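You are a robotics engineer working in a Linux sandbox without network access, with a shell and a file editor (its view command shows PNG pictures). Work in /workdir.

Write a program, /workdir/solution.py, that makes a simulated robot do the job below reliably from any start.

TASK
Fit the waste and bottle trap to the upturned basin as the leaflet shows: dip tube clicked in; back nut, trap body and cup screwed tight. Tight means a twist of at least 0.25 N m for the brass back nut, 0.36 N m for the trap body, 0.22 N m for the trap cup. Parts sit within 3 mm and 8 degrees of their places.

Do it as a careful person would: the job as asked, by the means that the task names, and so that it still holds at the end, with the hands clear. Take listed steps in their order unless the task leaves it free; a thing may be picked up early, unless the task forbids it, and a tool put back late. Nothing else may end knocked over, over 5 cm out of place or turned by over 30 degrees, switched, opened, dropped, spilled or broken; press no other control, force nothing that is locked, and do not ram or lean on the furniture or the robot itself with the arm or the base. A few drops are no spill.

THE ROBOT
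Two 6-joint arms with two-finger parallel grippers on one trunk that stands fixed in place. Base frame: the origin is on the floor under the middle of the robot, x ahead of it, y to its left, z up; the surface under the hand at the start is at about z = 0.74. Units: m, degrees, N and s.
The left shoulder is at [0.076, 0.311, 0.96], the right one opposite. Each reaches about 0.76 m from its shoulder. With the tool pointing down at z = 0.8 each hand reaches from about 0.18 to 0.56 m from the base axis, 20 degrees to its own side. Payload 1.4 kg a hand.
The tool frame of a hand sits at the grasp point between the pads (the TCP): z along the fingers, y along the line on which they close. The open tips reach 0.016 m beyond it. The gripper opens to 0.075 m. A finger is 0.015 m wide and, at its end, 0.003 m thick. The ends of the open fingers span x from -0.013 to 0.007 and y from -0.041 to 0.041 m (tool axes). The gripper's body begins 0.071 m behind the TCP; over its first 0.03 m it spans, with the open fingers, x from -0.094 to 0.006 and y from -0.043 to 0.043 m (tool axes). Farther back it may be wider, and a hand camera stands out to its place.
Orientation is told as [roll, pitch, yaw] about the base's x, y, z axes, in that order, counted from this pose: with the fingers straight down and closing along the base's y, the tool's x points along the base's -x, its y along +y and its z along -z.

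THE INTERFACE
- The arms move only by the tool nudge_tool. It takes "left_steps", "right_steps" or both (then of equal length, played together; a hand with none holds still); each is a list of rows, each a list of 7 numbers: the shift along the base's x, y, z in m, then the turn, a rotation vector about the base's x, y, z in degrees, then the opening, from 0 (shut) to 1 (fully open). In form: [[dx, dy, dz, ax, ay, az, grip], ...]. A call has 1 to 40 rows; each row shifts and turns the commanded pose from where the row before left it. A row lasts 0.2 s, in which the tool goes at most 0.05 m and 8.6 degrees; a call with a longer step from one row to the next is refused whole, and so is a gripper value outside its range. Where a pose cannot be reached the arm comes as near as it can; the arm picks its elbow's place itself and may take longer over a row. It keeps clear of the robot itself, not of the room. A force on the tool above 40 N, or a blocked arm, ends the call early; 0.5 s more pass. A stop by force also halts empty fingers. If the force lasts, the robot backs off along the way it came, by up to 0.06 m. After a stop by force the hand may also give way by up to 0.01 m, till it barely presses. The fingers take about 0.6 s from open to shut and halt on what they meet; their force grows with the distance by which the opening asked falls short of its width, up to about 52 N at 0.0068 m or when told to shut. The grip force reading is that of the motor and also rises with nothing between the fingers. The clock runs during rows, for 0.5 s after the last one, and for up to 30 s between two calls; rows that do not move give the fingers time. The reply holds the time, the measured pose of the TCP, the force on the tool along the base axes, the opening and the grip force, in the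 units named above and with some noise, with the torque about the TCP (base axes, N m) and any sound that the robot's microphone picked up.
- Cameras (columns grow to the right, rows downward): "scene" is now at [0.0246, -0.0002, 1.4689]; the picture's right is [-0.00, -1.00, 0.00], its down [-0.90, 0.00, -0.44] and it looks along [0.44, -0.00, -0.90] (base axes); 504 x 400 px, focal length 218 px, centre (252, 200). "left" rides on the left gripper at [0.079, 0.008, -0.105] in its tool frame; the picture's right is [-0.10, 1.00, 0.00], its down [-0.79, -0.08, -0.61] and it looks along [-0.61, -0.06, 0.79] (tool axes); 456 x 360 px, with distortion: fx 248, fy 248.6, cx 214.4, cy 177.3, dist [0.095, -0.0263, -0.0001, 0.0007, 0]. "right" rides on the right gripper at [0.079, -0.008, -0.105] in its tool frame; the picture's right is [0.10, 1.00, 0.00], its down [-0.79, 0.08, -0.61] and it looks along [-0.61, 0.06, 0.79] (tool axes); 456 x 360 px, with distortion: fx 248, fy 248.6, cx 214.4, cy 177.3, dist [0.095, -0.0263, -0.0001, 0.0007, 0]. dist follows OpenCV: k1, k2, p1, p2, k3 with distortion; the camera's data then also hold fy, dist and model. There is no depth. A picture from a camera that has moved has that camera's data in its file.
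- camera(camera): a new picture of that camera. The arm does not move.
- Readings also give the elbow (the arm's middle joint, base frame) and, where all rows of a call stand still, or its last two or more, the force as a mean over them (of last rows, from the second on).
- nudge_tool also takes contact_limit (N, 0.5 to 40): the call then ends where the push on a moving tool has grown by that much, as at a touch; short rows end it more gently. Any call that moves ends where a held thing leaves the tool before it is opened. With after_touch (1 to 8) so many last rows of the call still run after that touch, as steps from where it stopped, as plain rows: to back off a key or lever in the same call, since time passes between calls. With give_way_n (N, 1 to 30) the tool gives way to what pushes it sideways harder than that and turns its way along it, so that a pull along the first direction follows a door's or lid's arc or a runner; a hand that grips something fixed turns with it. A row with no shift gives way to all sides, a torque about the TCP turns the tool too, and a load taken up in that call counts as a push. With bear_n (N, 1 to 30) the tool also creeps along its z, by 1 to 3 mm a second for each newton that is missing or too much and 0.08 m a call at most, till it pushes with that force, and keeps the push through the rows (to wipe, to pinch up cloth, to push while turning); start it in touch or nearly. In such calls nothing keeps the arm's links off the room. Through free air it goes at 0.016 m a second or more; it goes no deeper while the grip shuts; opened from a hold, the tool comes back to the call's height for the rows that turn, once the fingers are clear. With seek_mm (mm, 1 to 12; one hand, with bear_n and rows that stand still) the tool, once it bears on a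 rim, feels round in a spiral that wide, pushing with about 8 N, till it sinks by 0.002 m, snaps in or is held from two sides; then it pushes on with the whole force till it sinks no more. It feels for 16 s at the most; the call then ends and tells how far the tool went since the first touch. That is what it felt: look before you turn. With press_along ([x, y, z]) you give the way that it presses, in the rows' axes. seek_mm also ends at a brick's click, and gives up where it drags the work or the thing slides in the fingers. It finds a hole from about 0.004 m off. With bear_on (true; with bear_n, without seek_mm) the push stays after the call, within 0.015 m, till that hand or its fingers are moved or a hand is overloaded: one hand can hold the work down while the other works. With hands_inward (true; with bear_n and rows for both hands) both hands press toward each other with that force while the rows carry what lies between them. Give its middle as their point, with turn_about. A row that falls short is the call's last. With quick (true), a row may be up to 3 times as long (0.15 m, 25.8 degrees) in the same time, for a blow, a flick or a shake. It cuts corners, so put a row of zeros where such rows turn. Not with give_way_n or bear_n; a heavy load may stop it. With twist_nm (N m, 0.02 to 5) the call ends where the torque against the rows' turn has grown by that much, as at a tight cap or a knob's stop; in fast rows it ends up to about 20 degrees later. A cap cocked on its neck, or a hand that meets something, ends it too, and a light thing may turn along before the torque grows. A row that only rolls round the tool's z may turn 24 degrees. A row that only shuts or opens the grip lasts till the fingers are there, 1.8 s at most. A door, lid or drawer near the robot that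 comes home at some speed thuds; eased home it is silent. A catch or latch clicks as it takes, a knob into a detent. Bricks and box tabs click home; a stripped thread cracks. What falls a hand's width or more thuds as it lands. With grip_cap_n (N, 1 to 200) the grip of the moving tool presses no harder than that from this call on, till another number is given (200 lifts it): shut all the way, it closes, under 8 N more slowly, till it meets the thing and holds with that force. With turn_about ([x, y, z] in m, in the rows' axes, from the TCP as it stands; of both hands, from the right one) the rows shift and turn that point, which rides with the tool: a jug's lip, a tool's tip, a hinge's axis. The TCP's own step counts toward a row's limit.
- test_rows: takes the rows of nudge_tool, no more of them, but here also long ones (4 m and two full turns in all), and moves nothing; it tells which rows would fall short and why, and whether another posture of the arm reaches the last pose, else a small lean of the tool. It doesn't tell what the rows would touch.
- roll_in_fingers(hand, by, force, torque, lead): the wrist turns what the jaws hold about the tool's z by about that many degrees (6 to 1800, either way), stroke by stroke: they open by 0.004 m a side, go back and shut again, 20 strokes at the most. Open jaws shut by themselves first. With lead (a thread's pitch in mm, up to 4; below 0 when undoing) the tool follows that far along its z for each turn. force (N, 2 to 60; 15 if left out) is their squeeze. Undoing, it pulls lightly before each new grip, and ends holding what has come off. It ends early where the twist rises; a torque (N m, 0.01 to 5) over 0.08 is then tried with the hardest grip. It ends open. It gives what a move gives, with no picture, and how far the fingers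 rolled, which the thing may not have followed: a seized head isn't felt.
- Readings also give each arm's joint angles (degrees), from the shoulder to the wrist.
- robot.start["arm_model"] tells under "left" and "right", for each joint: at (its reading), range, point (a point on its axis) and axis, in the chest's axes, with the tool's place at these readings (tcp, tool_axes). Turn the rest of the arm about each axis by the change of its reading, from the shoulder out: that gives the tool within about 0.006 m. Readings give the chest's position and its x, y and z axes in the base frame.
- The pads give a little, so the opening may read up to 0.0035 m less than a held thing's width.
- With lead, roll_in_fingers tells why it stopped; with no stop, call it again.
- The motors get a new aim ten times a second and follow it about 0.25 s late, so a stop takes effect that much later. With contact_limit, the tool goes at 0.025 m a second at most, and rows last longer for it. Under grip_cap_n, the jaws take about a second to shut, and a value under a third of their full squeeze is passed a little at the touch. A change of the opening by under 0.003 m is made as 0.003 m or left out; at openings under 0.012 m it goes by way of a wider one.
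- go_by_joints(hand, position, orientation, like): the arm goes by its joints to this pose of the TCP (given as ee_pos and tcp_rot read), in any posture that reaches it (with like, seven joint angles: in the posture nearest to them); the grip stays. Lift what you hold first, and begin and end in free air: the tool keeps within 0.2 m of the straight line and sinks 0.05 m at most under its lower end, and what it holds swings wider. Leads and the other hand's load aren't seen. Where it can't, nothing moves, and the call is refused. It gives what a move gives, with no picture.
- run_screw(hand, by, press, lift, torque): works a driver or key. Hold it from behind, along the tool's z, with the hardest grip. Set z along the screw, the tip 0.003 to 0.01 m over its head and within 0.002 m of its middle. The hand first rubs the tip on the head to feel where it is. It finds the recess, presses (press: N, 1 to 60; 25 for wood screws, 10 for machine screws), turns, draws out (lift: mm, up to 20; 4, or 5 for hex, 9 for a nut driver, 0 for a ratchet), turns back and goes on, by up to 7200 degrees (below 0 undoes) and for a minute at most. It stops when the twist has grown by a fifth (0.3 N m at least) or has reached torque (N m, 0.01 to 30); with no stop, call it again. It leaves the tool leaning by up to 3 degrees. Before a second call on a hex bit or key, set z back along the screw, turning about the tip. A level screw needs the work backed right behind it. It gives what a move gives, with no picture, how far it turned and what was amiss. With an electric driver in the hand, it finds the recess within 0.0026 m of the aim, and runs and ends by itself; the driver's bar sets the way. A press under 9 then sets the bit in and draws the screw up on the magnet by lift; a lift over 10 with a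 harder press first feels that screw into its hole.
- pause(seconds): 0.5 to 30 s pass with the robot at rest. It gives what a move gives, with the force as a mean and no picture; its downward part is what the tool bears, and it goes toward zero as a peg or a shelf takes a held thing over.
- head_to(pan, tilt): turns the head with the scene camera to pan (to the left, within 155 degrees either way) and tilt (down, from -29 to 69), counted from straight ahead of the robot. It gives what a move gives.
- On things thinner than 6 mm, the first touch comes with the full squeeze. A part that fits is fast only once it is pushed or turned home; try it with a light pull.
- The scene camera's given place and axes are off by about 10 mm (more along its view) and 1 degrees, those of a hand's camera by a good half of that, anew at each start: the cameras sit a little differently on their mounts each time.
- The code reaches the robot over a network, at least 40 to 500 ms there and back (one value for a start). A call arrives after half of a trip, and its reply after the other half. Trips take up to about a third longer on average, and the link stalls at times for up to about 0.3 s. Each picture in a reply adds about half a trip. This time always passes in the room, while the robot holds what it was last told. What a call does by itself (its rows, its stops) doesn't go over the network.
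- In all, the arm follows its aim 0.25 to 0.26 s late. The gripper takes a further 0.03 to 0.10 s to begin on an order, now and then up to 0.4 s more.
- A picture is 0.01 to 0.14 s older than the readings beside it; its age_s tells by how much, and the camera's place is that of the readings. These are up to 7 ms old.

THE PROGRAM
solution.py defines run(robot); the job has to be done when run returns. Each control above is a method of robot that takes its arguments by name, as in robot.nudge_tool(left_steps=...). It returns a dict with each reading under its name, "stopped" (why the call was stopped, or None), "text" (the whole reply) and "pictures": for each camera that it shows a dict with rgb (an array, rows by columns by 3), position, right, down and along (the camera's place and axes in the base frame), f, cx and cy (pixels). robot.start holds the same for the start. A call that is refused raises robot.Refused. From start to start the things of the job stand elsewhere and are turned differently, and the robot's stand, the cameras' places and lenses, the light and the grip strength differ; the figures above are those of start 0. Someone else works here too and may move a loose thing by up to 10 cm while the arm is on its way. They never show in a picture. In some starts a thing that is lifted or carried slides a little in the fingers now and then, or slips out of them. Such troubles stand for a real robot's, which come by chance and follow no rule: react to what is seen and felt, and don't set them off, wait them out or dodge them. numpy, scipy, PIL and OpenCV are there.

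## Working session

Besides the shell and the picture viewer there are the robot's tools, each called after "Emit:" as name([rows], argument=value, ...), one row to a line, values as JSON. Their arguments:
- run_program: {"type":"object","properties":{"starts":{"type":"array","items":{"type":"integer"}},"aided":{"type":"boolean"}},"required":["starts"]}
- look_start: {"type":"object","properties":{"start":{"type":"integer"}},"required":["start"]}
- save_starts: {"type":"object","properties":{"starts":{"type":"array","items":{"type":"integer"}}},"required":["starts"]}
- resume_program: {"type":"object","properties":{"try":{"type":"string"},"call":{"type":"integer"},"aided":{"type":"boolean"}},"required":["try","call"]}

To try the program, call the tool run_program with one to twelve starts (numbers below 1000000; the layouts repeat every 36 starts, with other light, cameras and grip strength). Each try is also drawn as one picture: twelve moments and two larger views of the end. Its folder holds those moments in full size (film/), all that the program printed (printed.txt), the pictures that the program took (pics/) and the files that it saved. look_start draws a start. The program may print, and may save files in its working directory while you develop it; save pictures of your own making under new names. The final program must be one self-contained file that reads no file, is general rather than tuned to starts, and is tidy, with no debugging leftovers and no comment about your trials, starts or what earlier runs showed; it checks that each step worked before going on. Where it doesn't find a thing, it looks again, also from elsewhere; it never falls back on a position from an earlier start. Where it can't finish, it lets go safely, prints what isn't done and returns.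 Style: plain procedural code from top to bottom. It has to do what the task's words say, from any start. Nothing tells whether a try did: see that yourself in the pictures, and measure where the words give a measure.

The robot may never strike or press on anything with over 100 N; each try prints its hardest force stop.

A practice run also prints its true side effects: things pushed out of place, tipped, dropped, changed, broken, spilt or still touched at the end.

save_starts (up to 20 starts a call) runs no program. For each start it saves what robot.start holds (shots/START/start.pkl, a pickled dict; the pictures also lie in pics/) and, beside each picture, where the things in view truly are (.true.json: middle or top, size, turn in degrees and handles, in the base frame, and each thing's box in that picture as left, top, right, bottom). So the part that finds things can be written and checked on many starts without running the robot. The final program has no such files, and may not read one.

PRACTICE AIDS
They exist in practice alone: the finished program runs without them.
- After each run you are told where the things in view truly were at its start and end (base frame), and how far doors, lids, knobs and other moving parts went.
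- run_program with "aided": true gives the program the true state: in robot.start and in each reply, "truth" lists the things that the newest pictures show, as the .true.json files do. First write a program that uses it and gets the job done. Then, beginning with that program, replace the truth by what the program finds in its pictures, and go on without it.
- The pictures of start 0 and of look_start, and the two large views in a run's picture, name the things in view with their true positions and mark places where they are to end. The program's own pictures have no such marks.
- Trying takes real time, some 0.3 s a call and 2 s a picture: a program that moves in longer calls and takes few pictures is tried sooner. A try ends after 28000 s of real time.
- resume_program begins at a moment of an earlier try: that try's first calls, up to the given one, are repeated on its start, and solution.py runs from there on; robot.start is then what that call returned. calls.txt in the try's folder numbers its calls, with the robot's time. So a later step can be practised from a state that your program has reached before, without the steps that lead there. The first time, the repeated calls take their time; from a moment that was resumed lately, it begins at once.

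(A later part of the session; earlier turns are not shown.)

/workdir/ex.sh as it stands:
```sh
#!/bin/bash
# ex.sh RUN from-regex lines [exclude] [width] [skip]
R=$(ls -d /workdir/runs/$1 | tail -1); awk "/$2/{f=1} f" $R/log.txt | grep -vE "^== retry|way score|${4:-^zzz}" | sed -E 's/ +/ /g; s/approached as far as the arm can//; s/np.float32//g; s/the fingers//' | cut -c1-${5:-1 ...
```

```bash
cd /workdir; cat src/s7_fit.py
```

```text
# ---------------------------------------------------------------- fitting

THREAD_START = dict(nut=0.8545, body=0.8685, cup=0.93)
PITCH = 0.0024
TIGHT = dict(nut=0.25, body=0.36, cup=0.22)
TWIST_AIM = dict(nut=0.5, body=0.6, cup=0.42)


def sight_stack(view, span):
    """Find the waste's axis again: by its bore, or by the last part that is screwed to it."""
    key = next((key for key in ('body', 'nut') if key in S['fitted']), None)
    if not key:
        return sight_waste(view, span)
    (c, A), close, middle = S['things'][key], span < CLOSE, HEIGHT[key] * 0.8
    poses = [(c, A @ yawed(yaw)) for yaw in ((0,) if span < 0.05 else (0, -20, 20))]
    others = [(SHAPE[kind(k)], *S['things'][k]) for k in ['waste', *S['fitted']] if k not in (key, 'tube')]
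    fit = locate(view, key, poses, span, (0.015, [1.5, 1.5, 5], 0.0007 if close else 0.006), others,
                 SHAPE['trap' if 'tube' in S['fitted'] else key])
    found = fit['match'] > 0.35 and fit['seen'] > 30
    if found:
        trust = 0 if close else (fit['match'] + 0.3) * min(1, fit['seen'] / 80)
        note_axis(view, fit['c'] + fit['A'][:, 2] * middle, SEAT[key] + middle, trust, fit['A'][:, 2])
        S['things'][key] = S['things'][key][0], yawed(yaw_of(fit['A'][:, 0]))
    say('  stack', view['n'], '%.2f %d' % (fit['match'], fit['seen']), mm(S['things'][key][0] - c), 'raw', mm(fit['c'] - c), 'lean %.1f' % lean_of(fit['A'][:, 2]))  # dev
    return found


def find_stack_again(hand):
    say(' find stack again')  # dev
    for reach, side in ((0.26, 0), (0.26, 50), (0.3, -50)):
        view = look_at(hand, S['things']['waste'][0], reach, side, 30)
        if view and sight_stack(without_load(view), 0.12):
            return
    raise RuntimeError('the waste was not found again')


def without_load(view):
    if view['hand'] not in S['held']:
        return view
    _, c, A = S['held'][view['hand']]
    covered = shadow(view, held_shape(view['hand']), view['p'] + view['R'] @ c, view['R'] @ A)
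    return dict(view, free=view['free'] * (1 - cv2.dilate(covered, np.ones((5, 5)))))


def viewpoint(hand, heading):
    """A pose close over the stack from which the camera sees its top past the held part."""
    key, c, A = S['held'][hand]
    shifts = np.stack(combine(np.arange(-0.07, 0.021, 0.01), np.arange(-0.06, 0.061, 0.015), np.arange(0.024, 0.07, 0.01)), 1)
    p, R = tool_over((c, A), on_axis(TOP[key]) + shifts @ yawed(heading).T, heading)
    R, spokes = np.tile(R, (len(p), 1, 1)), yawed(np.arange(0, 360, 30))[..., 0]
    rims = [(0.029, 0.93), (0.029, 0.9)] if 'body' in S['fitted'] else [(0.017, WASTE_TOP)]
    target = (np.vstack([on_axis(z) + r * spokes for r, z in rims]) - p[:, None]) @ R[0]
    eye, axes = S['mount'][hand]
    sight_lines = eye + (target - eye)[..., None, :] * np.linspace(0.3, 0.98, 50)[:, None]
    hidden = distance(held_shape(hand), c, A, sight_lines).min(-1) < 0.002
    v = (target - eye) @ axes.T
    hidden |= (v[..., 1] / v[..., 2] < -0.62) | (abs(target[..., 1]) > width(hand) / 2) & (v[..., 1] / v[..., 2] > -0.15)
    slant = lean_of(unit(target.mean(1) - eye) @ R[0].T)
    cost = 20 * hidden.mean(1) + 30 * np.linalg.norm(shifts, axis=1) + 0.15 * (slant - 52).clip(0)
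    best = (cost + posture_cost(hand, p, R, (0,))).argmin()
    say('    viewpoint', mm(shifts[best]), 'hidden %.2f slant %.0f' % (hidden[best].mean(), slant[best])) if key in ('body', 'tube', 'blue', 'cup') else None  # dev
    return p[best], R[best]


def insist_on_grasp(hand):
    if not sits_firmly(hand):
        raise RuntimeError(f'the {S["held"][hand][0]} has slid in the fingers')


def aim(hand):
    """Hold the part over the stack and see both in one picture. Gives the heading at which to set it on."""
    for _ in range(5):
        before = S['things']['waste'][0]
        heading = bearing(hand, before) + HEADING
        move_to(hand, *viewpoint(hand, heading))
        view = look(hand)
        tipped = check_held(hand, view)
        insist_on_grasp(hand)
        if not sight_stack(without_load(view), 0.025):
            find_stack_again(hand)
        elif apart(before, S['things']['waste'][0]) < 0.008 and tipped < 8:
            return heading
    raise RuntimeError('the waste does not stay where it is seen')


def tips_below(hand):
    """How far the fingertips reach below the foot of the part they hold."""
    tips = in_room(finger_points(width(hand)), *pose(hand))[:, 2].min()
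    return max(0, held_pose(hand)[0][2] - tips)


def over_axis(hand, heading, height, inward=0.0):
    """The tool pose and the point at which the held part's foot is on the axis at this height.

    After a miss it is a little nearer or farther: that is what a picture tells least well.
    """
    inward += (0, -0.002, 0.002, 0, -0.0035, 0.0035)[S['misses'] % 6]
    foot = on_axis(height) - inward * yawed(heading)[:, 0]
    return *tool_over(S['held'][hand][1:], foot, heading), foot


def look_closely(hand):
    """With the part right over the stack, one picture tells best how the two stand to each other."""
    view = look(hand)
    say('    truly', true_rel(kind(S['held'][hand][0]), held_pose(hand)[0][2])) if DEV['truth'] else None  # dev
    check_held(hand, view)
    sight_stack(without_load(view), 0.007)


def line_up(hand, heading, height, straight=0.0, inward=0.0):
    p, R, foot = over_axis(hand, heading, height, inward)
    come_to(hand, p, R, foot, straight, 0.6 * stroke(hand, p + UP * 0.009, R, foot, max(0, straight - 0.009)), 0.0025)
    for _ in range(2):
        look_closely(hand)
        insist_on_grasp(hand)
        p, R, foot = over_axis(hand, heading, height, inward)
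        off = np.linalg.norm(held_pose(hand)[0] - foot)
        come_to(hand, p, R, foot, straight, S['line']['bias'], 0.0008)
        if off < 0.004:
            break
    spy(hand, 'lined')  # dev


def missed(how):
    S['misses'] += 1
    raise RuntimeError(how)


def lower(hand, depth, degrees=10):
    """Carry the held part down the axis; where it does not go, take it back up."""
    spiral(hand, degrees, depth)
    say('    lowered, held up %.1f w %.1f' % (held_up_by(hand) * 1e3, width(hand) * 1e3)) if held_up_by(hand) > 0.002 else None  # dev
    if held_up_by(hand) > 0.0035:
        missed(f'the {S["held"][hand][0]} does not go down')


def round_out(hand, depth):
    """Lower a ring that is pressed oval, gently, till what it goes over has made it round."""
    steps = int(depth / 0.005) + 1
    for _ in range(steps):
        spiral(hand, 2, depth / steps)
        spy(hand, 'w %.1f hu %.1f side %s' % (width(hand) * 1e3, held_up_by(hand) * 1e3, mm((pose(hand)[0] - S['line']['p']) @ yawed(heading_of(pose(hand)[1])))))  # dev
        if held_up_by(hand) > 0.0035:
            say('    lowered, held up %.1f w %.1f' % (held_up_by(hand) * 1e3, width(hand) * 1e3))  # dev
            break
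    if width(hand) < 0.054:
        missed(f'the {S["held"][hand][0]} did not go over')


def passes_step(hand, key):
    """Carry a part down past the step in the stack. Where it does not go, it is taken back up to where it was."""
    lowest = max(STEP[key] - 0.01, SEAT[key] - 0.001 + tips_below(hand))
    depth = held_pose(hand)[0][2] - held_up_by(hand) - on_axis(min(lowest, STEP[key] - 0.007))[2]
    spiral(hand, 12, depth)
    spy(hand, 'step %.1f tips %.1f' % (held_up_by(hand) * 1e3, tips_below(hand) * 1e3))  # dev
    tipped, (c, A) = check_held(hand), held_pose(hand)
    if c[2] < on_axis((lowest + STEP[key]) / 2)[2] and max(tipped, lean_of(A[:, 2])) < 10:
        return True
    spiral(hand, -12, -depth)
    return False


def ease_over(hand, key):
    """Work a part past the step with short strokes: taken off the stack, a soft ring would fall out of the fingers."""
    heading = bearing(hand, on_axis(0)) + HEADING
    for _ in range(12):
        look_closely(hand)
        insist_on_grasp(hand)
        height = STEP[key] + np.clip(tips_below(hand) + 0.001, 0.005, 0.008)
        if lean_of(held_pose(hand)[1][:, 2]) > 8:
            go(hand, *over_axis(hand, heading, height)[:2], step=0.0015)
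        come_to(hand, *over_axis(hand, heading, height, 0.001 * (key == 'blue')), 0, S['line']['bias'], 0.0008, 0.2)
        spy(hand, 'lined')  # dev
        if passes_step(hand, key):
            return
        S['misses'] += 1
    raise RuntimeError(f'the {key} does not go down')


def slide_on(hand, key):
    """Washers, the collar and the blue ring are carried all the way down: dropped, they would jam."""
    name, fresh = kind(key), not is_threaded(hand)
    if fresh:
        heading, under = aim(hand), tips_below(hand)
        line_up(hand, heading, TOP[key] + under + 0.004)
        (round_out if name in SQUEEZED else lower)(hand, under + (0.018 if name == 'blue' else 0.013))
    if name == 'blue':
        set_grip(hand, SQUEEZED[name], 45)
    past = name != 'blue' and fresh and passes_step(hand, key)
    for tries_left in (2, 1, 0):
        if not past:
            ease_over(hand, key)
        rest = max(0, held_pose(hand)[0][2] - tips_below(hand) - on_axis(SEAT[key] + 0.001)[2])
        spiral(hand, 10, rest)
        say('    down')  # dev
        check_held(hand)
        c, A = held_pose(hand)
        past = c[2] < on_axis(SEAT[key] + 0.011)[2] and lean_of(A[:, 2]) < 7
        if past or not tries_left:
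            return let_go(hand, 0.07)
        say('    jammed', mm(c - on_axis(SEAT[key])), '%.1f' % lean_of(A[:, 2]), true_rel(name, c[2]))  # dev
        spiral(hand, -10, -rest - 0.005)


def lay_red(hand):
    """The red washer is laid on the waste's top, then pushed to the middle with the fingers."""
    heading = aim(hand)
    _, c, A = S['held'][hand]
    tilt = np.degrees(np.arctan2(-A[0, 2], -A[2, 2]))
    line_up(hand, heading, WASTE_TOP + tips_below(hand) + 0.004)
    spiral(hand, 0, 0.0035)
    let_go(hand, 0.01)
    centre_red(hand, tilt)


def centre_red(hand, tilt):
    S['grip'][hand], foot = 1.0, on_axis(SEAT['red'])
    spy(hand, 'red', 'red')  # dev
    for side in (1, -1):
        headings = bearing(hand, foot) + side * np.arange(45, 0, -5)
        p, R = pinch_pose('red', foot, headings, tilt, -0.007)
        best = (posture_cost(hand, p, R, (0, 0.03)).clip(0, 99) + np.arange(len(p)) / 2).argmin()
        go(hand, p[best] + UP * 0.03, R[best])
        come_to(hand, p[best], R[best], foot, 0.01, 0.6 * stroke(hand, p[best] + UP * 0.014, R[best], foot), 0.0015)
        set_grip(hand, 0, 6, 12)
        say('    pinched %.1f' % (width(hand) * 1e3))  # dev
        set_grip(hand, OPEN)
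        lift(hand, 0.03)


def click_tube(hand):
    line_up(hand, aim(hand), TOP['tube'] + 0.005)
    lower(hand, TOP['tube'] - STEP['tube'])
    if not passes_step(hand, 'tube'):
        ease_over(hand, 'tube')
    for force in (14, 20, 26, 32):
        spiral(hand, 0, 0.001, force)
        say('    push', force, S['reply'][hand + '_contact_force'], '%.1f' % (held_up_by(hand) * 1e3), mm(held_pose(hand)[0] - on_axis(SEAT['tube'])))  # dev
        if 'snap' in S['heard'] or 'click' in S['heard']:
            spiral(hand, 0, -0.002)
            return let_go(hand, 0.05)
    spiral(hand, 0, -0.002)
    missed('the tube did not click in')


def is_fast(hand):
    """Whether a held part stays down under a light pull. If so, the hand is let down again."""
    key, down, pull = S['held'][hand][0], pose(hand)[0][2], 0.011 + max(0, held_up_by(hand))
    spiral(hand, 0, -pull)
    rise, tipped = pose(hand)[0][2] - down, check_held(hand)
    say('    pulled up %.1f of %.1f' % (rise * 1e3, pull * 1e3), S['reply'][hand + '_contact_force'])  # dev
    if rise > (0.006 if key == 'nut' else 0.0034) or tipped > 7:
        return False
    spiral(hand, 0, pull - 0.002)
    return True


def leave_on_thread(hand, foot):
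    key, S['foot'] = S['held'][hand][0], foot
    let_go(hand, 0.04)
    S['things'][key] = on_axis(foot), yawed(yaw_of(S['things'][key][1][:, 0]))


def touch_down(hand, depth):
    """Go down in small turning steps till the held part rests on something."""
    start = held_up_by(hand)
    for _ in range(round(depth / 0.002)):
        spiral(hand, 2.5, 0.002)
        if held_up_by(hand) > start + 0.0025:
            break
    say('    touched', mm(held_pose(hand)[0] - on_axis(THREAD_START['cup'])), 'hu %.1f from %.1f' % (held_up_by(hand) * 1e3, start * 1e3))  # dev
    spy(hand, 'touched')  # dev
    return max(0, held_up_by(hand) - start)


def start_thread(hand, key):
    """Set a threaded part on its thread and turn it, pressing, till a light pull does not lift it."""
    heading, excess = aim(hand), 0
    if key == 'cup':
        line_up(hand, heading, THREAD_START[key] + 0.008, 0.005)
        excess = touch_down(hand, 0.016)
    else:
        line_up(hand, heading, WASTE_TOP + 0.003, 0, -0.001 * (key == 'body'))
        spiral(hand, 12, WASTE_TOP + 0.004 - THREAD_START[key], 2)
    line, turns, press = S['line'], np.arange(5, 66, 5), 4 if key == 'cup' else 5
    free = np.min([ease(hand, *helix(line['p'], line['R'], line['axis'], -turns, rise)) for rise in (0, 0.04)], 0) > 5
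    degrees = 5 * max(3, np.cumprod(free).sum())
    spiral(hand, 0.4 * degrees, 0.0002 - excess, press)
    drawn = at_height(held_pose(hand)[0] - line['axis'], 0).clip(-0.003, 0.003)  # the lead-in draws the part to the middle
    line.update(p=line['p'] + drawn, axis=line['axis'] + drawn)
    say('    drawn', mm(drawn), 'hu %.1f deg %d' % (held_up_by(hand) * 1e3, degrees))  # dev
    spy(hand, 'drawn')  # dev
    spiral(hand, 0.6 * degrees, 0.0003, press)
    spy(hand, 'turned')  # dev
    if not is_fast(hand):
        spiral(hand, 0, 0.004)
        spiral(hand, -degrees - 20, -0.004)
        missed(f'the {key} did not catch its thread')
    leave_on_thread(hand, THREAD_START[key] - 0.0005)


def screwing_posture(key):
    """The hand and tilt that give long strokes round the axis, with the first and the last heading."""
    foot, found = on_axis(SEAT[key]), []
    for hand in SIDE:
        headings = bearing(hand, foot) + np.arange(85, -86, -5)
        for tilt in range(5, 56, 5):
            p, R = pinch_pose(key, foot, headings, tilt, TIPS[key][0])
            good = np.min([ease(hand, p + UP * rise, R) for rise in (0, 0.045)], 0) > 5
            good &= room(hand, solve(hand, p, R), hand_points(OPEN), [key, 'waste', *S['fitted']])[0] > 0.012
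            first, last = 17 - np.cumprod(good[17::-1]).sum() + 1, 17 + np.cumprod(good[17:]).sum() - 1
            span = headings[first] - headings[last]
            if span >= 75:
                cost = (150 - min(span, 150)) / 12 + ((tilt - 15) / 10) ** 2 + 2 * (hand not in S['out'])
                degrees = (120 if span >= 135 else 60) if key == 'nut' else min(120, span - 20)
                end = (headings[first] + headings[last] - degrees) / 2 + min(5, (span - degrees) / 2 - 2)
                found.append((cost, hand, tilt, end + degrees, end))
    if not found:
        raise RuntimeError(f'no hand can turn the {key}')
    say(' screwing', key, '%.1f %s tilt %d from %d to %d' % min(found))  # dev
    return min(found)[1:]


def sight_screwed(view, key, close):
    """Follow a part that is on its thread: where its axis is, and how it is turned."""
    c, A = S['things'][key]
    poses = [(on_axis(S['foot']), A @ yawed(yaw)) for yaw in ((0, -15, 15) if SYMMETRY[key] else (0,))]
    fit = locate(view, key, poses, 0.012 if close else 0.025, (0.006, [1, 1, 6], 0.001 if close else 0.005), stack())
    say('    sight', view['n'], '%.2f' % fit['match'], mm(fit['c'] - c), 'z %.1f' % (S['foot'] * 1e3), true_rel(key, c[2])) if DEV.get('offs') or fit['match'] < 0.45 or np.linalg.norm(fit['c'] - c) > 0.0025 else None  # dev
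    if fit['match'] > 0.3:
        middle = middle_of(key, fit['c'], fit['A'])
        note_axis(view, middle, S['foot'] + HEIGHT[key] / 2, 0 if close else fit['match'] + 0.3)
        S['things'][key] = on_axis(S['foot']), yawed(yaw_of(fit['A'][:, 0]))
    return fit['match'] > 0.3


def regrasp(hand, key, tilt, heading, bias):
    """Come down round a part on the axis and shut the fingers on it; higher, if they meet its wider foot."""
    for tries in range(5):
        c = S['things'][key][0]
        p, R = pinch_pose(key, c, heading, tilt, TIPS[key][0] + 0.001 + S['higher'])
        come_to(hand, p, R, c, HEIGHT[key] - TIPS[key][0], bias, 0.0018)
        bias = S['line']['bias']
        if not sight_screwed(look(hand), key, True):
            lift(hand, 0.05)
            find_stack_again(hand)
            S['things'][key] = on_axis(S['foot']), S['things'][key][1]
            if tries:
                break
        elif np.linalg.norm((S['things'][key][0] - c) * [1, 1, 1.5]) < 0.003:
            S['line'].update(axis=S['things'][key][0], p=p + S['things'][key][0] - c)
            if close_on(hand, key, ACROSS[key]):
                return bias
            S['higher'] = min(S['higher'] + 0.001, 0.003)
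    raise RuntimeError(f'the fingers keep missing the {key}')


def tighten(hand, key, free):
    """Inch on while the twist rises. free is what it reads on the running thread."""
    set_grip(hand, 0, 45)
    twists = []
    for step in range(12):
        spiral(hand, 2.5, 0)
        twists.append(twist(hand) - free)
        if twists[-1] > TWIST_AIM[key] or step >= 5 and twists[-1] < 0.15:
            break
    say('    twist', 'free %.2f' % free, *['%.2f' % t for t in twists])  # dev
    return twists[-1] > 1.4 * TIGHT[key]


def turn_on(hand, key, last, free, press):
    """Turn a held part as far as that heading, in stages so that the basin is not dragged round. True once it is tight."""
    while (left := wrap(heading_of(S['line']['R']) - last)) > 3:
        degrees = left / np.ceil(left / 21)
        through = spiral(hand, degrees, PITCH * degrees / 360, press, twist_nm=0.3, rest=0)
        usual = np.median(free[-12:]) if len(free) > 2 else 0.12
        if through and twist(hand) < usual + 0.15:
            free.append(twist(hand))
        elif tighten(hand, key, usual):
            return True
        elif not through:
            break
    return False


def screw(key):
    hand, tilt, first, last = screwing_posture(key)
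    S['grip'][hand], bias, free, turned = opening_for(ACROSS[key]) / OPEN, None, [], 0
    while turned < 6 * 360:
        c, A = S['things'][key]
        heading = first - ((first + 10 - yaw_of(A[:, 0]) - 30) % 60 - 10) * (key == 'nut')
        p, R = pinch_pose(key, c, heading, tilt, TIPS[key][0])
        if bias is None:
            move_to(hand, p + UP * 0.04, R)
            sight_screwed(look(hand), key, False)
            p, R = pinch_pose(key, S['things'][key][0], heading, tilt, TIPS[key][0])
            bias = 0.6 * stroke(hand, p + UP * 0.015, R, c)
        else:
            back = np.linspace(0, 1, 16)[1:]
            follow(hand, solve(hand, *helix(*pose(hand), c, back * (heading - heading_of(pose(hand)[1])), (back * 0.08).clip(0, 0.02))), rest=0)
        bias = regrasp(hand, key, tilt, heading, bias)
        c, A = held_pose(hand)
        began = heading_of(pose(hand)[1])
        tight = turn_on(hand, key, last, free, 3 * (turned == 0))
        degrees = wrap(began - heading_of(pose(hand)[1]))
        turned += max(degrees, 20)
        let_go(hand, 0)
        S['foot'] = max(SEAT[key], S['foot'] - PITCH * degrees / 360)
        S['things'][key] = on_axis(S['foot']), yawed(yaw_of(A[:, 0]) - degrees)
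        if tight:
            say('  tight after %d z %.1f' % (turned, c[2] * 1e3), 'free', np.percentile(free or [0], [5, 50, 95]).round(2), 'higher', S['higher'])  # dev
            return lift(hand, 0.05)
    S['foot'] = None
    doubt(key)
    raise RuntimeError(f'the {key} does not come tight')


def sits_at(key, level):
    """Look whether a part sits straight on the axis with its foot at this height."""
    name = kind(key)
    for hand, side in zip(sorted(S['out']) * 3, (50, -45, 0)):
        view = look_at(hand, on_axis(level + HEIGHT[name]), 0.15, side, 50)
        if not view:
            continue
        view, poses = without_load(view), [(on_axis(level), yawed(yaw)) for yaw in range(0, SYMMETRY[name] or 1, 15)]
        fit = locate(view, name, poses, 0.012, (0.008, 5, 0.006), stack(key))
        covered = cv2.dilate(shadow(view, SHAPE[name], fit['c'], fit['A']), np.ones((3, 3))) * (name in ('body', 'tube'))
        c = fit['c']
        if key != 'cup' and sight_stack(dict(view, free=view['free'] * (1 - covered)), 0.015):
            c = placed(view)['p'] + placed(view)['R'] @ view['R'].T @ (c - view['p'])
        off = c - on_axis(level)
        good = fit['match'] > 0.3 and colour_fits(view, name, fit) and abs(off[2]) < 0.004 and lean_of(fit['A'][:, 2]) < 8
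        say(' seated', key, view['n'], good, '%.2f' % fit['match'], mm(off), 'lean %.1f' % lean_of(fit['A'][:, 2]), true_rel(name, level), fit.get('dbg2') if not good else '')  # dev
        if good:
            S['things'][key] = on_axis(level), yawed(yaw_of(fit['A'][:, 0]))
            return True
    return False
```

```bash
cd /workdir; for b in 085 086 087 088 090; do echo "== $b: $(ls -d runs/${b}_* 2>/dev/null| wc -l)"; cat runs/${b}_*/log.txt 2>/dev/null | grep TROUBLE | sed -E 's/ TROUBLE //' | sort | uniq -c | sort -rn | head -12 | tr '\n' ';' | sed -E 's/ +/ /g'; echo; done
```

```text
== 085: 12

== 086: 1

== 087: 1

== 088: 12
 6 the blue slipped out of the fingers; 3 the nut slipped out of the fingers; 3 the cup did not catch its thread; 3 the blue did not go over; 2 the white slipped out of the fingers; 2 the red slipped out of the fingers; 2 the hand does not get down to the nut; 2 the fingers missed the body; 2 the body slipped out of the fingers; 2 the body has slid in the fingers; 1 the white was not found; 1 the white has slid in the fingers;
== 090: 12
 9 the blue slipped out of the fingers; 8 the red slipped out of the fingers; 7 the tube is out of reach; 6 the tube is no longer under the hand; 6 the left arm is held up; 4 the hand does not get down to the red; 3 the tube does not stay where it is seen; 3 the fingers missed the red; 3 the cup did not catch its thread; 2 the tube does not go down; 2 the red is no longer under the hand; 2 the first rubber did not go over;
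```

```bash
cd /workdir; for r in 64 47 37; do echo "--- $r"; ./ex.sh 090_start$r '== blue call' 26 'viewpoint|stack |truly' 130; done
```

```text
--- 64
== blue call 744 t1981 12:55 cpu 60
 plan blue left cost 3/1 tilt 30 hd 66
 seen 138 blue 0.90 1.00 raw z 752.9 lean 0.5 [418.5 326.0 753.4] {off -3 0 -1 y-108/70}
 seen 139 blue 0.95 1.00 raw z 753.6 lean 0.6 [419.3 325.5 753.7] {off -2 -1 -0 y-108/70}
 held 140 0.96 [0.6 0.1 0.8] tip 0.7 w 35.5 
 held 141 0.00 [0.0 0.0 0.0] tip 0.0 w 35.5 unseen
 TROUBLE the blue slipped out of 
 seated blue 142 False 0.05 [9.3 -2.1 3.6] lean 1.2 {42 154 743 t2 y177} None
 seated blue 143 False 0.05 [1.6 -10.5 5.7] lean 1.7 {42 154 743 t2 y177} None
 seated blue 144 False 0.09 [5.1 1.2 -5.1] lean 0.4 {42 154 743 t2 y177} None
 find again blue [413.4 -10.1 981.7] [419.4 324.8 803.2] [419.3 325.5 753.7]
 nothing 145 at [424.5 -12.1 920.5] 0.28 1.00 False
 nothing 145 at [423.9 -12.1 818.6] 0.34 1.00 False
 nothing 146 at [424.5 -12.1 920.5] 0.12 1.00 False
 nothing 146 at [423.9 -12.1 818.6] 0.57 1.00 False
 nothing 147 at [424.5 -12.1 920.5] 0.34 1.00 False
 nothing 147 at [423.9 -12.1 818.6] 0.43 1.00 False
 nothing 148 at [424.5 -12.1 920.5] 0.10 1.00 False
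 nothing 148 at [423.9 -12.1 818.6] 0.40 1.00 False
 nothing 149 at [424.5 -12.1 920.5] 0.10 1.00 False
 nothing 149 at [423.9 -12.1 818.6] 0.25 1.00 False
 nothing 150 at [424.5 -12.1 920.5] 0.23 1.00 False
 nothing 150 at [423.9 -12.1 818.6] 0.06 1.00 False
board [351.8 299.4 740.0] 72 0.11
 nothing 152 at [418.8 324.8 763.0] 0.70 1.00 False
 nothing 154 at [764.0 -464.0 740.0] 0.12 1.00 False
--- 47
== blue call 652 t1521 12:51 cpu 53
 plan blue left cost 1/1 tilt 20 hd 66
 seen 114 blue 0.82 1.00 raw z 751.3 lean 0.9 [349.6 425.8 752.5] {off 4 -7 -2 y-86/90}
 seen 115 blue 0.85 1.00 raw z 752.0 lean 0.7 [349.9 425.4 752.7] {off 4 -8 -1 y-86/90}
 held 116 0.00 [0.0 0.0 0.0] tip 0.0 w 35.3 unseen
 TROUBLE the blue slipped out of 
 find again blue [349.2 425.6 802.4] [349.9 425.4 752.7] [349.9 425.4 752.7]
board [304.8 383.1 740.0] 93 0.08
 seen 118 blue 0.96 1.00 raw z 750.3 lean 2.5 [354.0 425.0 753.4] {off 2 -8 -1 y-83/0}
 plan blue left cost 9/8 tilt 25 hd -23
 seen 119 blue 0.75 1.00 raw z 752.3 lean 0.6 [357.0 427.0 753.0] {off 5 -6 -1 y-83/0}
 seen 120 blue 0.83 1.00 raw z 752.3 lean 0.6 [357.2 427.5 752.9] {off 5 -6 -1 y-83/0}
 held 121 0.65 [15.2 -3.6 8.1] tip 41.2 w 34.4 unseen
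 TROUBLE the blue slipped out of 
 find again blue [357.3 427.6 802.8] [357.2 427.5 752.9] [357.2 427.5 752.9]
board [306.3 382.0 740.0] 93 0.08
 seen 123 blue 0.96 1.00 raw z 752.1 lean 1.2 [349.8 429.5 753.7] {off 2 -8 -0 y-78/0}
 plan blue left cost 6/6 tilt 20 hd -104
 seen 124 blue 0.85 1.00 raw z 752.5 lean 0.5 [352.6 430.1 753.1] {off 5 -7 -1 y-78/-79}
 seen 125 blue 0.85 1.00 raw z 753.1 lean 1.1 [353.1 429.6 753.5] {off 5 -7 -1 y-78/-79}
 held 126 0.93 [0.2 0.1 0.5] tip 0.9 w 34.7 
 held 127 0.95 [0.0 -0.0 0.0] tip 0.3 w 34.7 
 held 128 0.94 [0.2 0.0 -0.3] tip 0.2 w 34.7 
 spy 129 lined {-1 -1 967 t1 y-19} foot 965.4
 spy 130 w 34.7 hu -0.1 side [-0.1 -0.2 -0.1] {-1 -1 963 t0 y-21} foot 960.8
 spy 131 w 34.7 hu 1.2 side [-0.6 -2.4 1.2] {-1 -1 960 t1 y-23} foot 957.6
--- 37
== blue call 1017 t2516 13:01 cpu 83
 plan blue left cost 10/4 tilt 40 hd -1
 seen 184 blue 0.76 1.00 raw z 752.3 lean 1.1 [650.0 411.7 753.0] {off -3 9 -1 y-82/9}
 seen 185 blue 0.82 1.00 raw z 753.3 lean 0.7 [650.1 414.1 753.6] {off -3 11 -0 y-82/10}
 held 186 0.00 [0.0 0.0 0.0] tip 0.0 w 35.0 unseen
 TROUBLE the blue slipped out of 
 find again blue [648.5 410.4 800.2] [650.1 414.1 753.6] [650.1 414.1 753.6]
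board [604.7 345.0 740.0] 98 0.07
 seen 188 blue 0.95 1.00 raw z 753.1 lean 0.7 [646.0 410.0 753.8] {off -3 8 -0 y-83/0}
 plan blue left cost 15/9 tilt 40 hd 29
 seen 189 blue 0.77 1.00 raw z 753.7 lean 0.4 [646.0 410.6 753.8] {off -3 9 -0 y-83/40}
 seen 190 blue 0.72 1.00 raw z 755.9 lean 0.5 [646.4 414.1 755.7] {off -3 12 2 y-83/40}
 held 191 0.00 [0.0 0.0 0.0] tip 0.0 w 34.0 unseen
 TROUBLE the blue slipped out of 
 find again blue [645.5 412.4 801.9] [646.4 414.1 755.7] [646.4 414.1 755.7]
board [608.1 345.5 740.0] 97 0.07
 seen 193 blue 0.97 1.00 raw z 754.4 lean 14.6 [638.1 425.8 754.4] {off -4 9 0 y-88/0}
 plan blue left cost 13/7 tilt 48 hd -31
 seen 194 blue 0.89 1.00 raw z 754.5 lean 15.7 [640.0 426.4 754.5] {off -3 9 0 y-88/-19}
 seen 195 blue 0.81 1.00 raw z 753.1 lean 15.5 [638.5 427.2 753.1] {off -4 10 -1 y-88/-19}
 held 196 0.96 [-1.8 -0.1 -0.9] tip 1.3 w 33.4 
 held 197 0.93 [0.1 0.1 -0.2] tip 0.1 w 33.4 
 held 198 0.83 [0.0 -0.1 0.1] tip 0.3 w 33.4 
 spy 199 lined {0 0 967 t0 y-81} foot 966.6
 spy 200 w 33.4 hu 1.0 side [-2.3 -0.9 1.0] {-1 0 963 t0 y-83} foot 962.7
 spy 201 w 56.5 hu 1.9 side [-1.9 0.3 1.9] {-1 1 957 t5 y-85} foot 958.9
```

```bash
cd /workdir; ./ex.sh 090_start40 '== red call' 60 'viewpoint|stack |truly|nothing' 130
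```

```text
== red call 618 t1558 12:50 cpu 51
 plan red right cost 15/3 tilt 50 hd -5
 seen 115 red 0.30 1.00 raw z 755.6 lean 1.9 [372.6 302.6 754.1] {off 1 9 1 y-115/55}
 plan red right cost 21/6 tilt 53 hd -7
 seen 116 red 0.59 1.00 raw z 755.9 lean 0.1 [370.5 296.9 754.5] {off -1 3 1 y-115/55}
 seen 117 red 0.47 1.00 raw z 754.4 lean 1.4 [368.7 298.0 754.2] {off -3 4 1 y-115/55}
 held 118 0.76 [-0.3 0.0 -0.3] tip 1.8 w 26.6 
 !! c634 stopped in row 6 (right hand): the held thing left the tool
 held 119 0.00 [0.0 0.0 0.0] tip 0.0 w 22.9 unseen
 TROUBLE the red slipped out of 
 !! c636 heard: thud
 find again red [378.0 302.8 984.9] [366.4 285.4 783.9] [368.7 298.0 754.2]
board [288.8 346.4 740.0] 53 0.09
 seen 121 red 0.86 1.00 raw z 752.4 lean 6.9 [375.9 300.4 741.9] {off -3 0 -13 y-117/0}
 plan red left cost 17/12 tilt 45 hd -40 -> [340.0 40.0] up
 seen 122 red 0.38 1.00 raw z 754.2 lean 6.4 [388.0 279.8 740.8] {off 9 -20 -14 y-117/-40}
 plan red left cost 14/8 tilt 0 hd 3 -> [280.0 80.0] up
 seen 123 red 0.56 1.00 raw z 756.5 lean 1.9 [376.6 297.3 744.8] {off -2 -3 -10 y-117/1}
 plan red left cost 10/4 tilt 35 hd -38 -> [340.0 40.0] up
 seen 124 red 0.34 1.00 raw z 747.6 lean 4.4 [376.0 287.2 740.3] {off -3 -13 -14 y-117/-39}
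 seen 125 red 0.33 1.00 raw z 739.3 lean 1.9 [375.0 287.0 739.9] {off -4 -13 -15 y-117/-38}
 held 126 0.00 [0.0 0.0 0.0] tip 0.0 w 24.6 unseen
 TROUBLE the red slipped out of 
 find again red [376.6 287.5 789.2] [375.0 287.0 739.9] [375.0 287.0 739.9]
 seen 127 red 0.78 1.00 raw z 753.2 lean 2.3 [364.8 300.4 753.8] {off -6 -3 0 y-126/0}
 plan red left cost 6/0 tilt -25 hd -50 -> [280.0 80.0] up
 seen 128 red 0.81 1.00 raw z 753.0 lean 1.2 [367.0 300.6 753.5] {off -4 -2 0 y-126/-49}
 seen 129 red 0.68 1.00 raw z 754.3 lean 0.3 [367.6 299.4 754.2] {off -3 -4 1 y-126/-49}
 reanchor [ 0.3 0.8 0.1 -2. 0.6 0.5]
 OFF [-1.9 1.1 2.6] [ 0.3 0.6 0.2 -1.4 0.6 0.3]
 held 130 0.00 [0.0 0.0 0.0] tip 0.0 w 22.0 unseen
 TROUBLE the red slipped out of 
 find again red [372.2 296.9 799.5] [367.6 299.4 754.2] [367.6 299.4 754.2]
 seen 131 red 0.88 1.00 raw z 753.0 lean 0.4 [367.9 295.8 753.8] {off -5 -2 0 y-125/0}
 plan red right cost 18/6 tilt 50 hd 17
 seen 132 red 0.45 1.00 raw z 755.5 lean 2.2 [366.3 306.9 754.3] {off -7 9 1 y-125/80}
 seen 133 red 0.47 1.00 raw z 757.1 lean 1.4 [364.9 305.4 755.6] {off -8 7 2 y-125/80}
 held 134 0.00 [0.0 0.0 0.0] tip 0.0 w 22.0 unseen
 TROUBLE the red slipped out of 
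 find again red [363.1 305.4 805.1] [364.9 305.4 755.6] [364.9 305.4 755.6]
board [289.9 345.3 740.0] 54 0.09
 seen 136 red 0.82 1.00 raw z 752.0 lean 1.0 [365.6 293.8 742.0] {off -4 -2 -12 y-125/0}
 plan red left cost 20/15 tilt 15 hd -39 -> [340.0 40.0] up
 seen 137 red 0.70 1.00 raw z 746.9 lean 2.2 [358.7 291.7 743.2] {off -11 -4 -10 y-125/-41}
 seen 138 red 0.62 1.00 raw z 746.7 lean 1.8 [358.2 291.1 743.8] {off -12 -5 -10 y-125/-41}
 !! c725 stopped in row 2 (left hand): the held thing left the tool
 held 139 0.48 [-0.4 0.3 0.0] tip 1.0 w 17.8 
 held 140 0.47 [-0.1 0.3 -0.1] tip 1.0 w 17.8 
 plan red right cost 16/12 tilt 35 hd -15
 seen 141 red 0.73 1.00 raw z 739.6 lean 0.8 [343.8 44.6 739.7] {off -3 3 0 y-130/35}
 seen 142 red 0.65 1.00 raw z 739.1 lean 1.0 [341.9 45.8 739.3] {off -5 4 -0 y-130/35}
 held 143 0.53 [1.7 -0.2 1.0] tip 1.7 w 21.3 
 held 144 0.47 [-0.4 -0.2 -0.3] tip 2.0 w 21.3 
 held 145 0.46 [-0.1 0.1 -0.1] tip 0.6 w 21.3 
 pinched 40.9
 pinched 40.7
 seated red 146 True 0.65 [-0.4 -0.3 -0.8] lean 1.0 {0 0 870 t0 y-127} 
== body call 777 t1965 12:53 cpu 73
 plan body right cost 38/11 tilt 30 hd -55 -> [425.1 -25.1] lying
 seen 147 body 0.69 0.94 raw z 768.9 lean 89.5 [472.9 -425.6 768.9] {off -3 -7 0 y105/15}
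```

```bash
cd /workdir; ./ex.sh 090_start40 '== tube call' 40 'viewpoint|stack |truly' 130
```

```text
== tube call 1055 t2624 12:59 cpu 97
 plan tube left cost 19/4 tilt 32 hd 24 -> [380.0 60.0] up
 seen 187 tube 0.69 1.00 raw z 753.9 lean 89.7 [401.3 -130.9 753.9] {off -6 0 0 y60/150}
 seen 188 tube 0.65 1.00 raw z 754.3 lean 89.4 [402.3 -129.4 754.3] {off -5 1 0 y60/150}
 held 189 0.71 [-2.3 0.7 -1.5] tip 0.9 w 31.0 
 held 190 0.72 [-0.1 -0.1 0.0] tip 0.1 w 31.0 
 plan tube right cost 13/0 tilt 50 hd -8
 NOT seen 191 tube 0.66 0.52 None {off -8 -5 0 y90/39}
 find again tube [381.4 59.1 740.0] [378.1 61.6 780.8] [402.0 -129.2 756.0]
 seen 192 tube 0.89 0.90 raw z 738.8 lean 0.7 [384.3 64.6 739.8] {off -5 1 -0 y90/0}
 plan tube right cost 13/0 tilt 50 hd -8
 NOT seen 193 tube 0.69 0.54 None {off -5 1 -0 y90/40}
 find again tube [384.3 64.6 739.8] [381.4 59.1 740.0] [378.1 61.6 780.8] [402.0 -129.2 756.0]
 seen 194 tube 0.90 0.87 raw z 738.4 lean 0.6 [384.6 64.4 739.7] {off -4 0 -0 y90/0}
 plan tube right cost 13/0 tilt 50 hd -8
 NOT seen 195 tube 0.64 0.53 None {off -4 0 -0 y90/40}
 find again tube [384.6 64.4 739.7] [384.3 64.6 739.8] [381.4 59.1 740.0] [378.1 61.6 780.8]
 seen 196 tube 0.89 0.91 raw z 738.3 lean 0.7 [385.3 64.9 739.7] {off -4 1 -0 y90/0}
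 plan tube right cost 13/0 tilt 50 hd -8
 NOT seen 197 tube 0.61 0.53 None {off -4 1 -0 y90/40}
 find again tube [385.3 64.9 739.7] [384.6 64.4 739.7] [384.3 64.6 739.8] [381.4 59.1 740.0]
 seen 198 tube 0.89 0.86 raw z 738.4 lean 0.7 [384.9 64.7 739.7] {off -4 1 -0 y90/0}
 plan tube right cost 13/0 tilt 50 hd -8
 seen 199 tube 0.62 0.57 raw z 737.1 lean 0.5 [390.3 71.3 739.2] {off 1 7 -1 y90/40}
 NOT seen 200 tube 0.67 0.48 None {off 1 7 -1 y90/40}
 TROUBLE the tube is no longer under the hand
 plan tube right cost 13/0 tilt 50 hd -8
 seen 201 tube 0.65 0.56 raw z 739.1 lean 0.9 [390.9 72.5 739.7] {off 2 9 -0 y90/40}
 NOT seen 202 tube 0.68 0.46 None {off 2 9 -0 y90/40}
 TROUBLE the tube is no longer under the hand
 plan tube right cost 13/0 tilt 50 hd -8
 seen 203 tube 0.69 0.56 raw z 739.5 lean 0.9 [390.0 72.2 739.8] {off 1 8 -0 y90/40}
 NOT seen 204 tube 0.66 0.45 None {off 1 8 -0 y90/40}
 TROUBLE the tube is no longer under the hand
 plan tube right cost 13/0 tilt 50 hd -8
 seen 205 tube 0.66 0.55 raw z 739.6 lean 0.7 [390.5 72.6 739.8] {off 1 9 -0 y90/40}
 NOT seen 206 tube 0.68 0.44 None {off 1 9 -0 y90/40}
 TROUBLE the tube is no longer under the hand
 plan tube right cost 13/0 tilt 50 hd -8
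 seen 207 tube 0.62 0.56 raw z 739.8 lean 0.8 [390.9 72.9 739.9] {off 2 9 -0 y90/40}
```

```bash
cd /workdir; cat src/s4_find.py | sed -n '/^def is_borne/,$p'; python3 dev/show.py 090_start40 2 1.5 0 192 199 200 202
```

```text
def is_borne(name, c, A):
    """Whether a part in this pose rests on something, neither sunk into it nor afloat. A leaning ring needs a prop."""
    X, lean = part_points(name, c, A)[:, :3], lean_of(A[:, 2])
    gaps = np.min([distance(SHAPE[kind(key)], *S['things'][key], X) for key in S['things']], 0)
    propped = (gaps[X[:, 2] > X[:, 2].mean()].min() < 0.016 or lean < 30 and level_at(X).max() > TABLE
               or name in LOOSE and (lean > 65 or name in DROOP))
    return -0.012 < min(gaps.min(), gap_to_ground(X).min()) < 0.016 and (propped or not is_leaning(name, A))


def middle_of(name, c, A):
    return c + A[..., 2] * HEIGHT[name] / 2


def is_lying(name, A):
    return name in DROOP and lean_of(A[:, 2]) > 50


def is_overturned(name, A):
    return name in THREAD_START and A[2, 2] < -0.3


def colour_fits(view, name, fit):
    """Whether the pixels that a fit covers have the part's colour."""
    core = (shadow(view, fit['shape'], fit['c'], fit['A']) > 0) & (view['free'] > 0)
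    if core.sum() < 30:
        return False
    around = (cv2.dilate(core.astype(np.uint8), np.ones((15, 15))) > core) & (view['free'] > 0)
    tan, light = [np.median(v[core]) - np.median(v[around]) for v in (view['warm'] - view['cool'], view['light'])]
    fit['dbg2'] = tan, light  # dev
    return dict(nut=tan > 0.3, rubber=light < -0.1, white=light > -0.05, blue=tan < -0.2, red=True).get(name, tan < 0.3)


def believable(view, name, fit):
    return fit['match'] > 0.3 and fit['agreement'] > 0.55 and fit['seen'] > 25 and colour_fits(view, name, fit)


def level_at(place):
    """The height at which a thing rests there: on the table, or on the rails of the board."""
    c, A = S['board']
    return np.where((abs((place - c) @ A)[..., :2] < BOARD).all(-1), RAIL_TOP, TABLE)


def note_place(view, key, fit):
    """Take a fit as the place of a resting part, and learn about the arm from it."""
    name, c, A = kind(key), fit['c'], fit['A']
    label, trust = f'{key} {S["visit"]}', fit['match'] + 0.3
    if is_perched(name, c, A):
        S['things'][key] = c, A
    elif is_lying(name, A):
        middle = learn(view, label, middle_of(name, c, A), TABLE + AXIS_HEIGHT[name], trust)
        A = placed(view)['R'] @ view['R'].T @ A
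        S['things'][key] = laid_flat(name, middle - A[:, 2] * HEIGHT[name] / 2, A)
    else:
        up = np.sign(A[2, 2])
        c = learn(view, label, c, level_at(c) + HEIGHT[name] * (up < 0), trust, A[:, 2])
        S['things'][key] = c, yawed(yaw_of(placed(view)['R'] @ view['R'].T @ A[:, 0])) * [1, up, up]
    say('  seen', view['n'], key, '%.2f %.2f' % (fit['match'], fit['agreement']), 'raw z %.1f lean %.1f' % (fit['c'][2] * 1e3, lean_of(fit['A'][:, 2])), mm(c), true_off(key))  # dev


def move_board(shift, Y=np.eye(3), but=None):
    middle, axes = S['board']
    for key, (c, A) in S['things'].items():
        if key in ON_BOARD and key != but and level_at(c) == RAIL_TOP:
            S['things'][key] = middle + shift + Y @ (c - middle), Y @ A
    S['board'] = middle + shift, Y @ axes


def sight(view, key, span):
    """Find a resting part again, near its last place and about as it was turned."""
    name, (c, A) = kind(key), S['things'][key]
    view = read_table(view) if name in LOOSE else view
    middle, turns = middle_of(name, c, A), (0, -15, 15) if SYMMETRY[name] or is_lying(name, A) else (0,)
    poses = [helix(c, A, middle, degrees, 0) for degrees in turns]
    fit = locate(view, name, poses, span, (0.015, 4, span / 2), stack())
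    doubts = [poses] if span < 0.03 and fit['match'] < 0.55 else []
    if name in THREAD_START and S['trail'][key] and not is_lying(name, A) and min(fit['match'], fit['agreement'] - 0.35) < 0.55:
        doubts.append([overturned(name, c1, A1 @ yawed(spin)) for c1, A1 in poses for spin in (0, 30)[:1 + (name == 'nut')]])
    for others in doubts:
        wide = locate(view, name, others, 0.03, (0.015, 4, 0.015), stack())
        fit = wide if wide['match'] + wide['agreement'] > fit['match'] + fit['agreement'] + 0.08 else fit
    if not believable(view, name, fit):
        say('  NOT seen', view['n'], key, '%.2f %.2f' % (fit['match'], fit['agreement']), fit.get('dbg2'), true_off(key))  # dev
        return False
    note_place(view, key, fit)
    shift = at_height(S['things'][key][0] - c, 0)
    if key in ON_BOARD and level_at(c) == RAIL_TOP and np.linalg.norm(shift) < 0.03:
        move_board(shift, but=key)
    return True


def recognise(view, choices, span, others=()):
    """Which of these parts, each with a group of possible poses, is in the picture. Notes where it is."""
    found, table = [], read_table(view)
    for key, poses in choices:
        name = kind(key)
        seen = table if name in LOOSE else view
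        fit = locate(seen, name, poses, span, (0.02, 6, 0.014), others)
        if is_perched(name, fit['c'], fit['A']):
            spins = [(fit['c'], fit['A'] @ yawed(spin)) for spin in range(0, SYMMETRY[name] or 1, 15)]
            fit = locate(seen, name, spins, 0.008, (0.01, 6, 0.006), others)
        c, A, match = fit['c'], fit['A'], fit['match']
        middle, leaning = middle_of(name, c, A), is_leaning(name, A)
        known = any(np.linalg.norm((middle - middle_of(kind(k), *S['things'][k])) * [1, 1, 3]) < 0.03
                    for k in S['things'] if kind(k) in HEIGHT and (k not in S['fitted'] or kind(k) == name))
        known |= (leaning or match < 0.6) and sum(apart(c, place) < 0.015 for place in S['mirages']) > 1
        sure = not is_perched(name, c, A) or match > 0.42 and is_borne(name, c, A)
        sure &= on_grid(S['edge'], middle + [0.01, 0, 0]) > 0 and (match > 0.55 or on_grid(S['clutter'][1][0], middle) > 0.02)
        say('    group %.2f %.2f' % (match, fit['agreement']), mm(c), 'lean %.0f' % angle_between(A[:, 2], UP), sure, known) if DEV['quiet'] == 'print' else None  # dev
        if believable(seen, name, fit) and sure and not known:
            found.append((match + fit['agreement'] - 0.12 * leaning, key, fit))
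    say('  nothing', view['n'], 'at', mm(poses[0][0]), '%.2f %.2f' % (fit['match'], fit['agreement']), known) if not found else None  # dev
    if found:
        note_place(view, *max(found, key=lambda f: f[0])[1:])
    return bool(found)


def view_of(place, reach):
    for hand in nearer_hands(place):
        view = look_at(hand, place, reach)
        if view:
            return view


def on_axis(z):
    """The point of the waste's axis at this height, allowing for how high the waste was last seen to be."""
    return S['things']['waste'][0] + UP * np.asarray(z - WASTE_TOP)[..., None]


def stack(but=None):
    """The shapes of the waste and of what is fitted on it."""
    return [(SHAPE[kind(key)], *S['things'][key]) for key in ['waste', *S['fitted']] if key != but]


def set_axis(c):
    """The waste is here, and with it the basin and all that is fitted."""
    shift = c - S['things']['waste'][0]
    for key in ['basin', 'waste', *S['fitted']]:
        S['things'][key] = S['things'][key][0] + shift, S['things'][key][1]


def note_axis(view, point, level, trust, normal=None):
    """Take a sighting of a point on the waste's axis. Without trust it only moves the axis, and teaches nothing."""
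    expected = at_height(S['things']['waste'][0], level)
    if np.linalg.norm(np.cross(unit(point - view['eye']), expected - view['eye'])) > 0.012 and S['surveyed']:
        S['touched'] += 1
    if trust:
        point = learn(view, f'waste {S["touched"]}', point, level, trust, normal)
    set_axis(point + UP * (WASTE_TOP - level))


def sight_waste(view, span):
    """Find the waste's axis by its bore. Within a short span its distance is taken as known, and its outline will do."""
    close, (c, A) = span < CLOSE, S['things']['waste']
    fit = find_bore(view, c, span, 0.00005 if close else 0.02)
    found = fit['match'] > 0.45 and abs(fit['c'][2] - WASTE_TOP) < 0.035
    if close and not found:
        fit = dict(locate(view, 'waste', [(c, A)], span, ([0.005, 0.005, 0.0015], 0.7, 0.0007), stack('waste')), whole=0)
        found = fit['match'] > 0.3
    if found:
        note_axis(view, fit['c'], WASTE_TOP, 0 if close else max(0.3, fit['whole'] ** 2))
    say('  waste', view['n'], view['hand'], '%.2f %.2f' % (fit['match'], fit['whole']), mm(S['things']['waste'][0] - c), 'z %.1f raw %.1f' % (S['things']['waste'][0][2] * 1e3, fit['c'][2] * 1e3), 'b %.2f' % S['errors'][view['hand']][12])  # dev
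    return found


def survey():
    """Find everything, and learn how far each arm is from where it reads to be."""
    for tilt in (55, 48, 62):
        overview(tilt)
        if find_basin_and_board():
            break
    else:
        raise RuntimeError('the basin and the washer board were not found')
    map_clutter()
    places, from_head, seen = likely_places(), S['things']['waste'][0], []
    for hand in SIDE:
        for reach, side, slant in ((0.22, 0, 25), (0.15, 60, 45), (0.15, -60, 45), (0.14, 0, 50)):
            view = look_at(hand, S['things']['waste'][0], reach, side, slant)
            if view and sight_waste(view, 0.03 if hand in seen else 0.06 if seen else 0.4 * reach):
                seen.append(hand)
    if len(seen) < 2:
        raise RuntimeError('the waste was not found')
    S['surveyed'] = True
    shift = S['head shift'] = at_height(S['things']['waste'][0] - from_head, 0)
    S['head']['eye'] = S['head']['eye'] + shift
    move_board(shift)
    for place in places[:len(LOOSE) + 1]:
        missing = [key for key in LOOSE if key not in S['things']]
        view = missing and view_of(place + shift, 0.22)
        if view:
            recognise(view, [(key, ways_to_rest(key, place + shift)) for key in missing], 0.04)
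    for key in LOOSE:
        if key not in S['things']:
            find_again(key)
    map_clutter()
```

```bash
cd /workdir; sed -n '/^def colour_fits(/,/^def /p;/^def locate(/,/^def /p' src/s2_vision.py; grep -n '^def \|^[A-Z_]* = ' src/s2_vision.py | cut -c1-110
```

```text
def locate(view, name, poses, span, loose, others, shape=None):
    """The best fit of a part's outline near the poses in which it is expected."""
    shape, depths = shape or SHAPE[name], (1,) if loose[2] < 0.002 else 1 + loose[2] * np.array([-5, 0, 5])
    cues = dict(blue=view['cool'] - view['warm'], rubber=-view['light'], red=view['warm'], nut=view['warm'] - view['cool'])
    cue = cues.get(name, view['light'] * 0.3)
    if name in ('red', 'blue'):
        view = dict(view, **edge_maps(cue * 96))
    if 'off' in view and poses[0][0][2] < TABLE + 0.06:
        cue = view['off'].clip(0, 2) * 0.1
    starts = search(view, shape, poses, span, depths, cue, others)
    starts += [(starts[-1][0], c, A) for c, A in poses[:3 if len(depths) == 1 else 1]]
    fits = [dict(refine(view, shape, c, A, loose, others), score=score) for score, c, A in starts]
    for fit in fits:
        fit['agreement'] = agreement(view, shape, fit['c'], fit['A'])
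    fit = max(fits, key=lambda f: f['match'] + f['agreement'] + 0.4 * f['score'])
    show_fit(view, name, fit)  # dev
    return fit


def find_bore(view, c, span, deep):
3:def ring(inner, outer, foot, top):
7:def solid(profile, branch_at=None, hexagon=False, smooth=(), oval=(1, 1)):
19:ROUND = [(28.25 + 1.75 * np.sin(a), 2 - 1.75 * np.cos(a)) for a in (np.arange(12) + 0.5) * np.pi / 6]
20:SHAPE = dict(
36:BORE = 0.0119
37:HEX_FROM = 0.0245  # radius beyond which the nut is six-sided
40:def kind(key):
44:def hex_stretch(angle):
48:def distance(shape, c, A, X):
62:def solid_edges(s, eye):
92:def outline(shape, c, A, eye, others=()):
108:def edge_maps(image):
114:def make_view(picture):
127:def project(view, X):
134:def ray(view, px):
142:def on_level(view, px, z):
147:def sample(image, px, how=cv2.INTER_LINEAR):
154:def flatten(view, X, T, O):
162:def find_edges(view, px, n, reach):
175:def middle_of_blur(view, px, n, off):
188:def slopes(view, X, n, c):
195:def refine(view, shape, c, A, loose, others=()):
217:def shadow(view, shape, c, A):
230:def agreement(view, shape, c, A):
243:def search(view, shape, poses, span, depths, cue, others):
275:def locate(view, name, poses, span, loose, others, shape=None):
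294:def find_bore(view, c, span, deep):
336:def off_table(view, area):
351:FINGER = np.array([(-38.6, 0, -30.6), (-18.9, 0, 0), (-5.9, 0, 14.8), (-2.4, 0, 15.6), (6, 1.5, 19.3),
353:FINGER_ROOT = np.array([(14, 20, -70), (-20, 30, -70), (-60, 0, -55)]) / 1000
354:PALM = np.array([(8, -90, -66), (8, 0, -66), (8, 90, -66), (8, 90, -120), (8, 0, -160), (8, -90, -120)]) /
357:def find_mount(hand, views):
386:def placed(view):
393:def mask_hand(view, opening):
401:def look(hand):
411:def learn(view, label, point, level, trust, normal=None):
```

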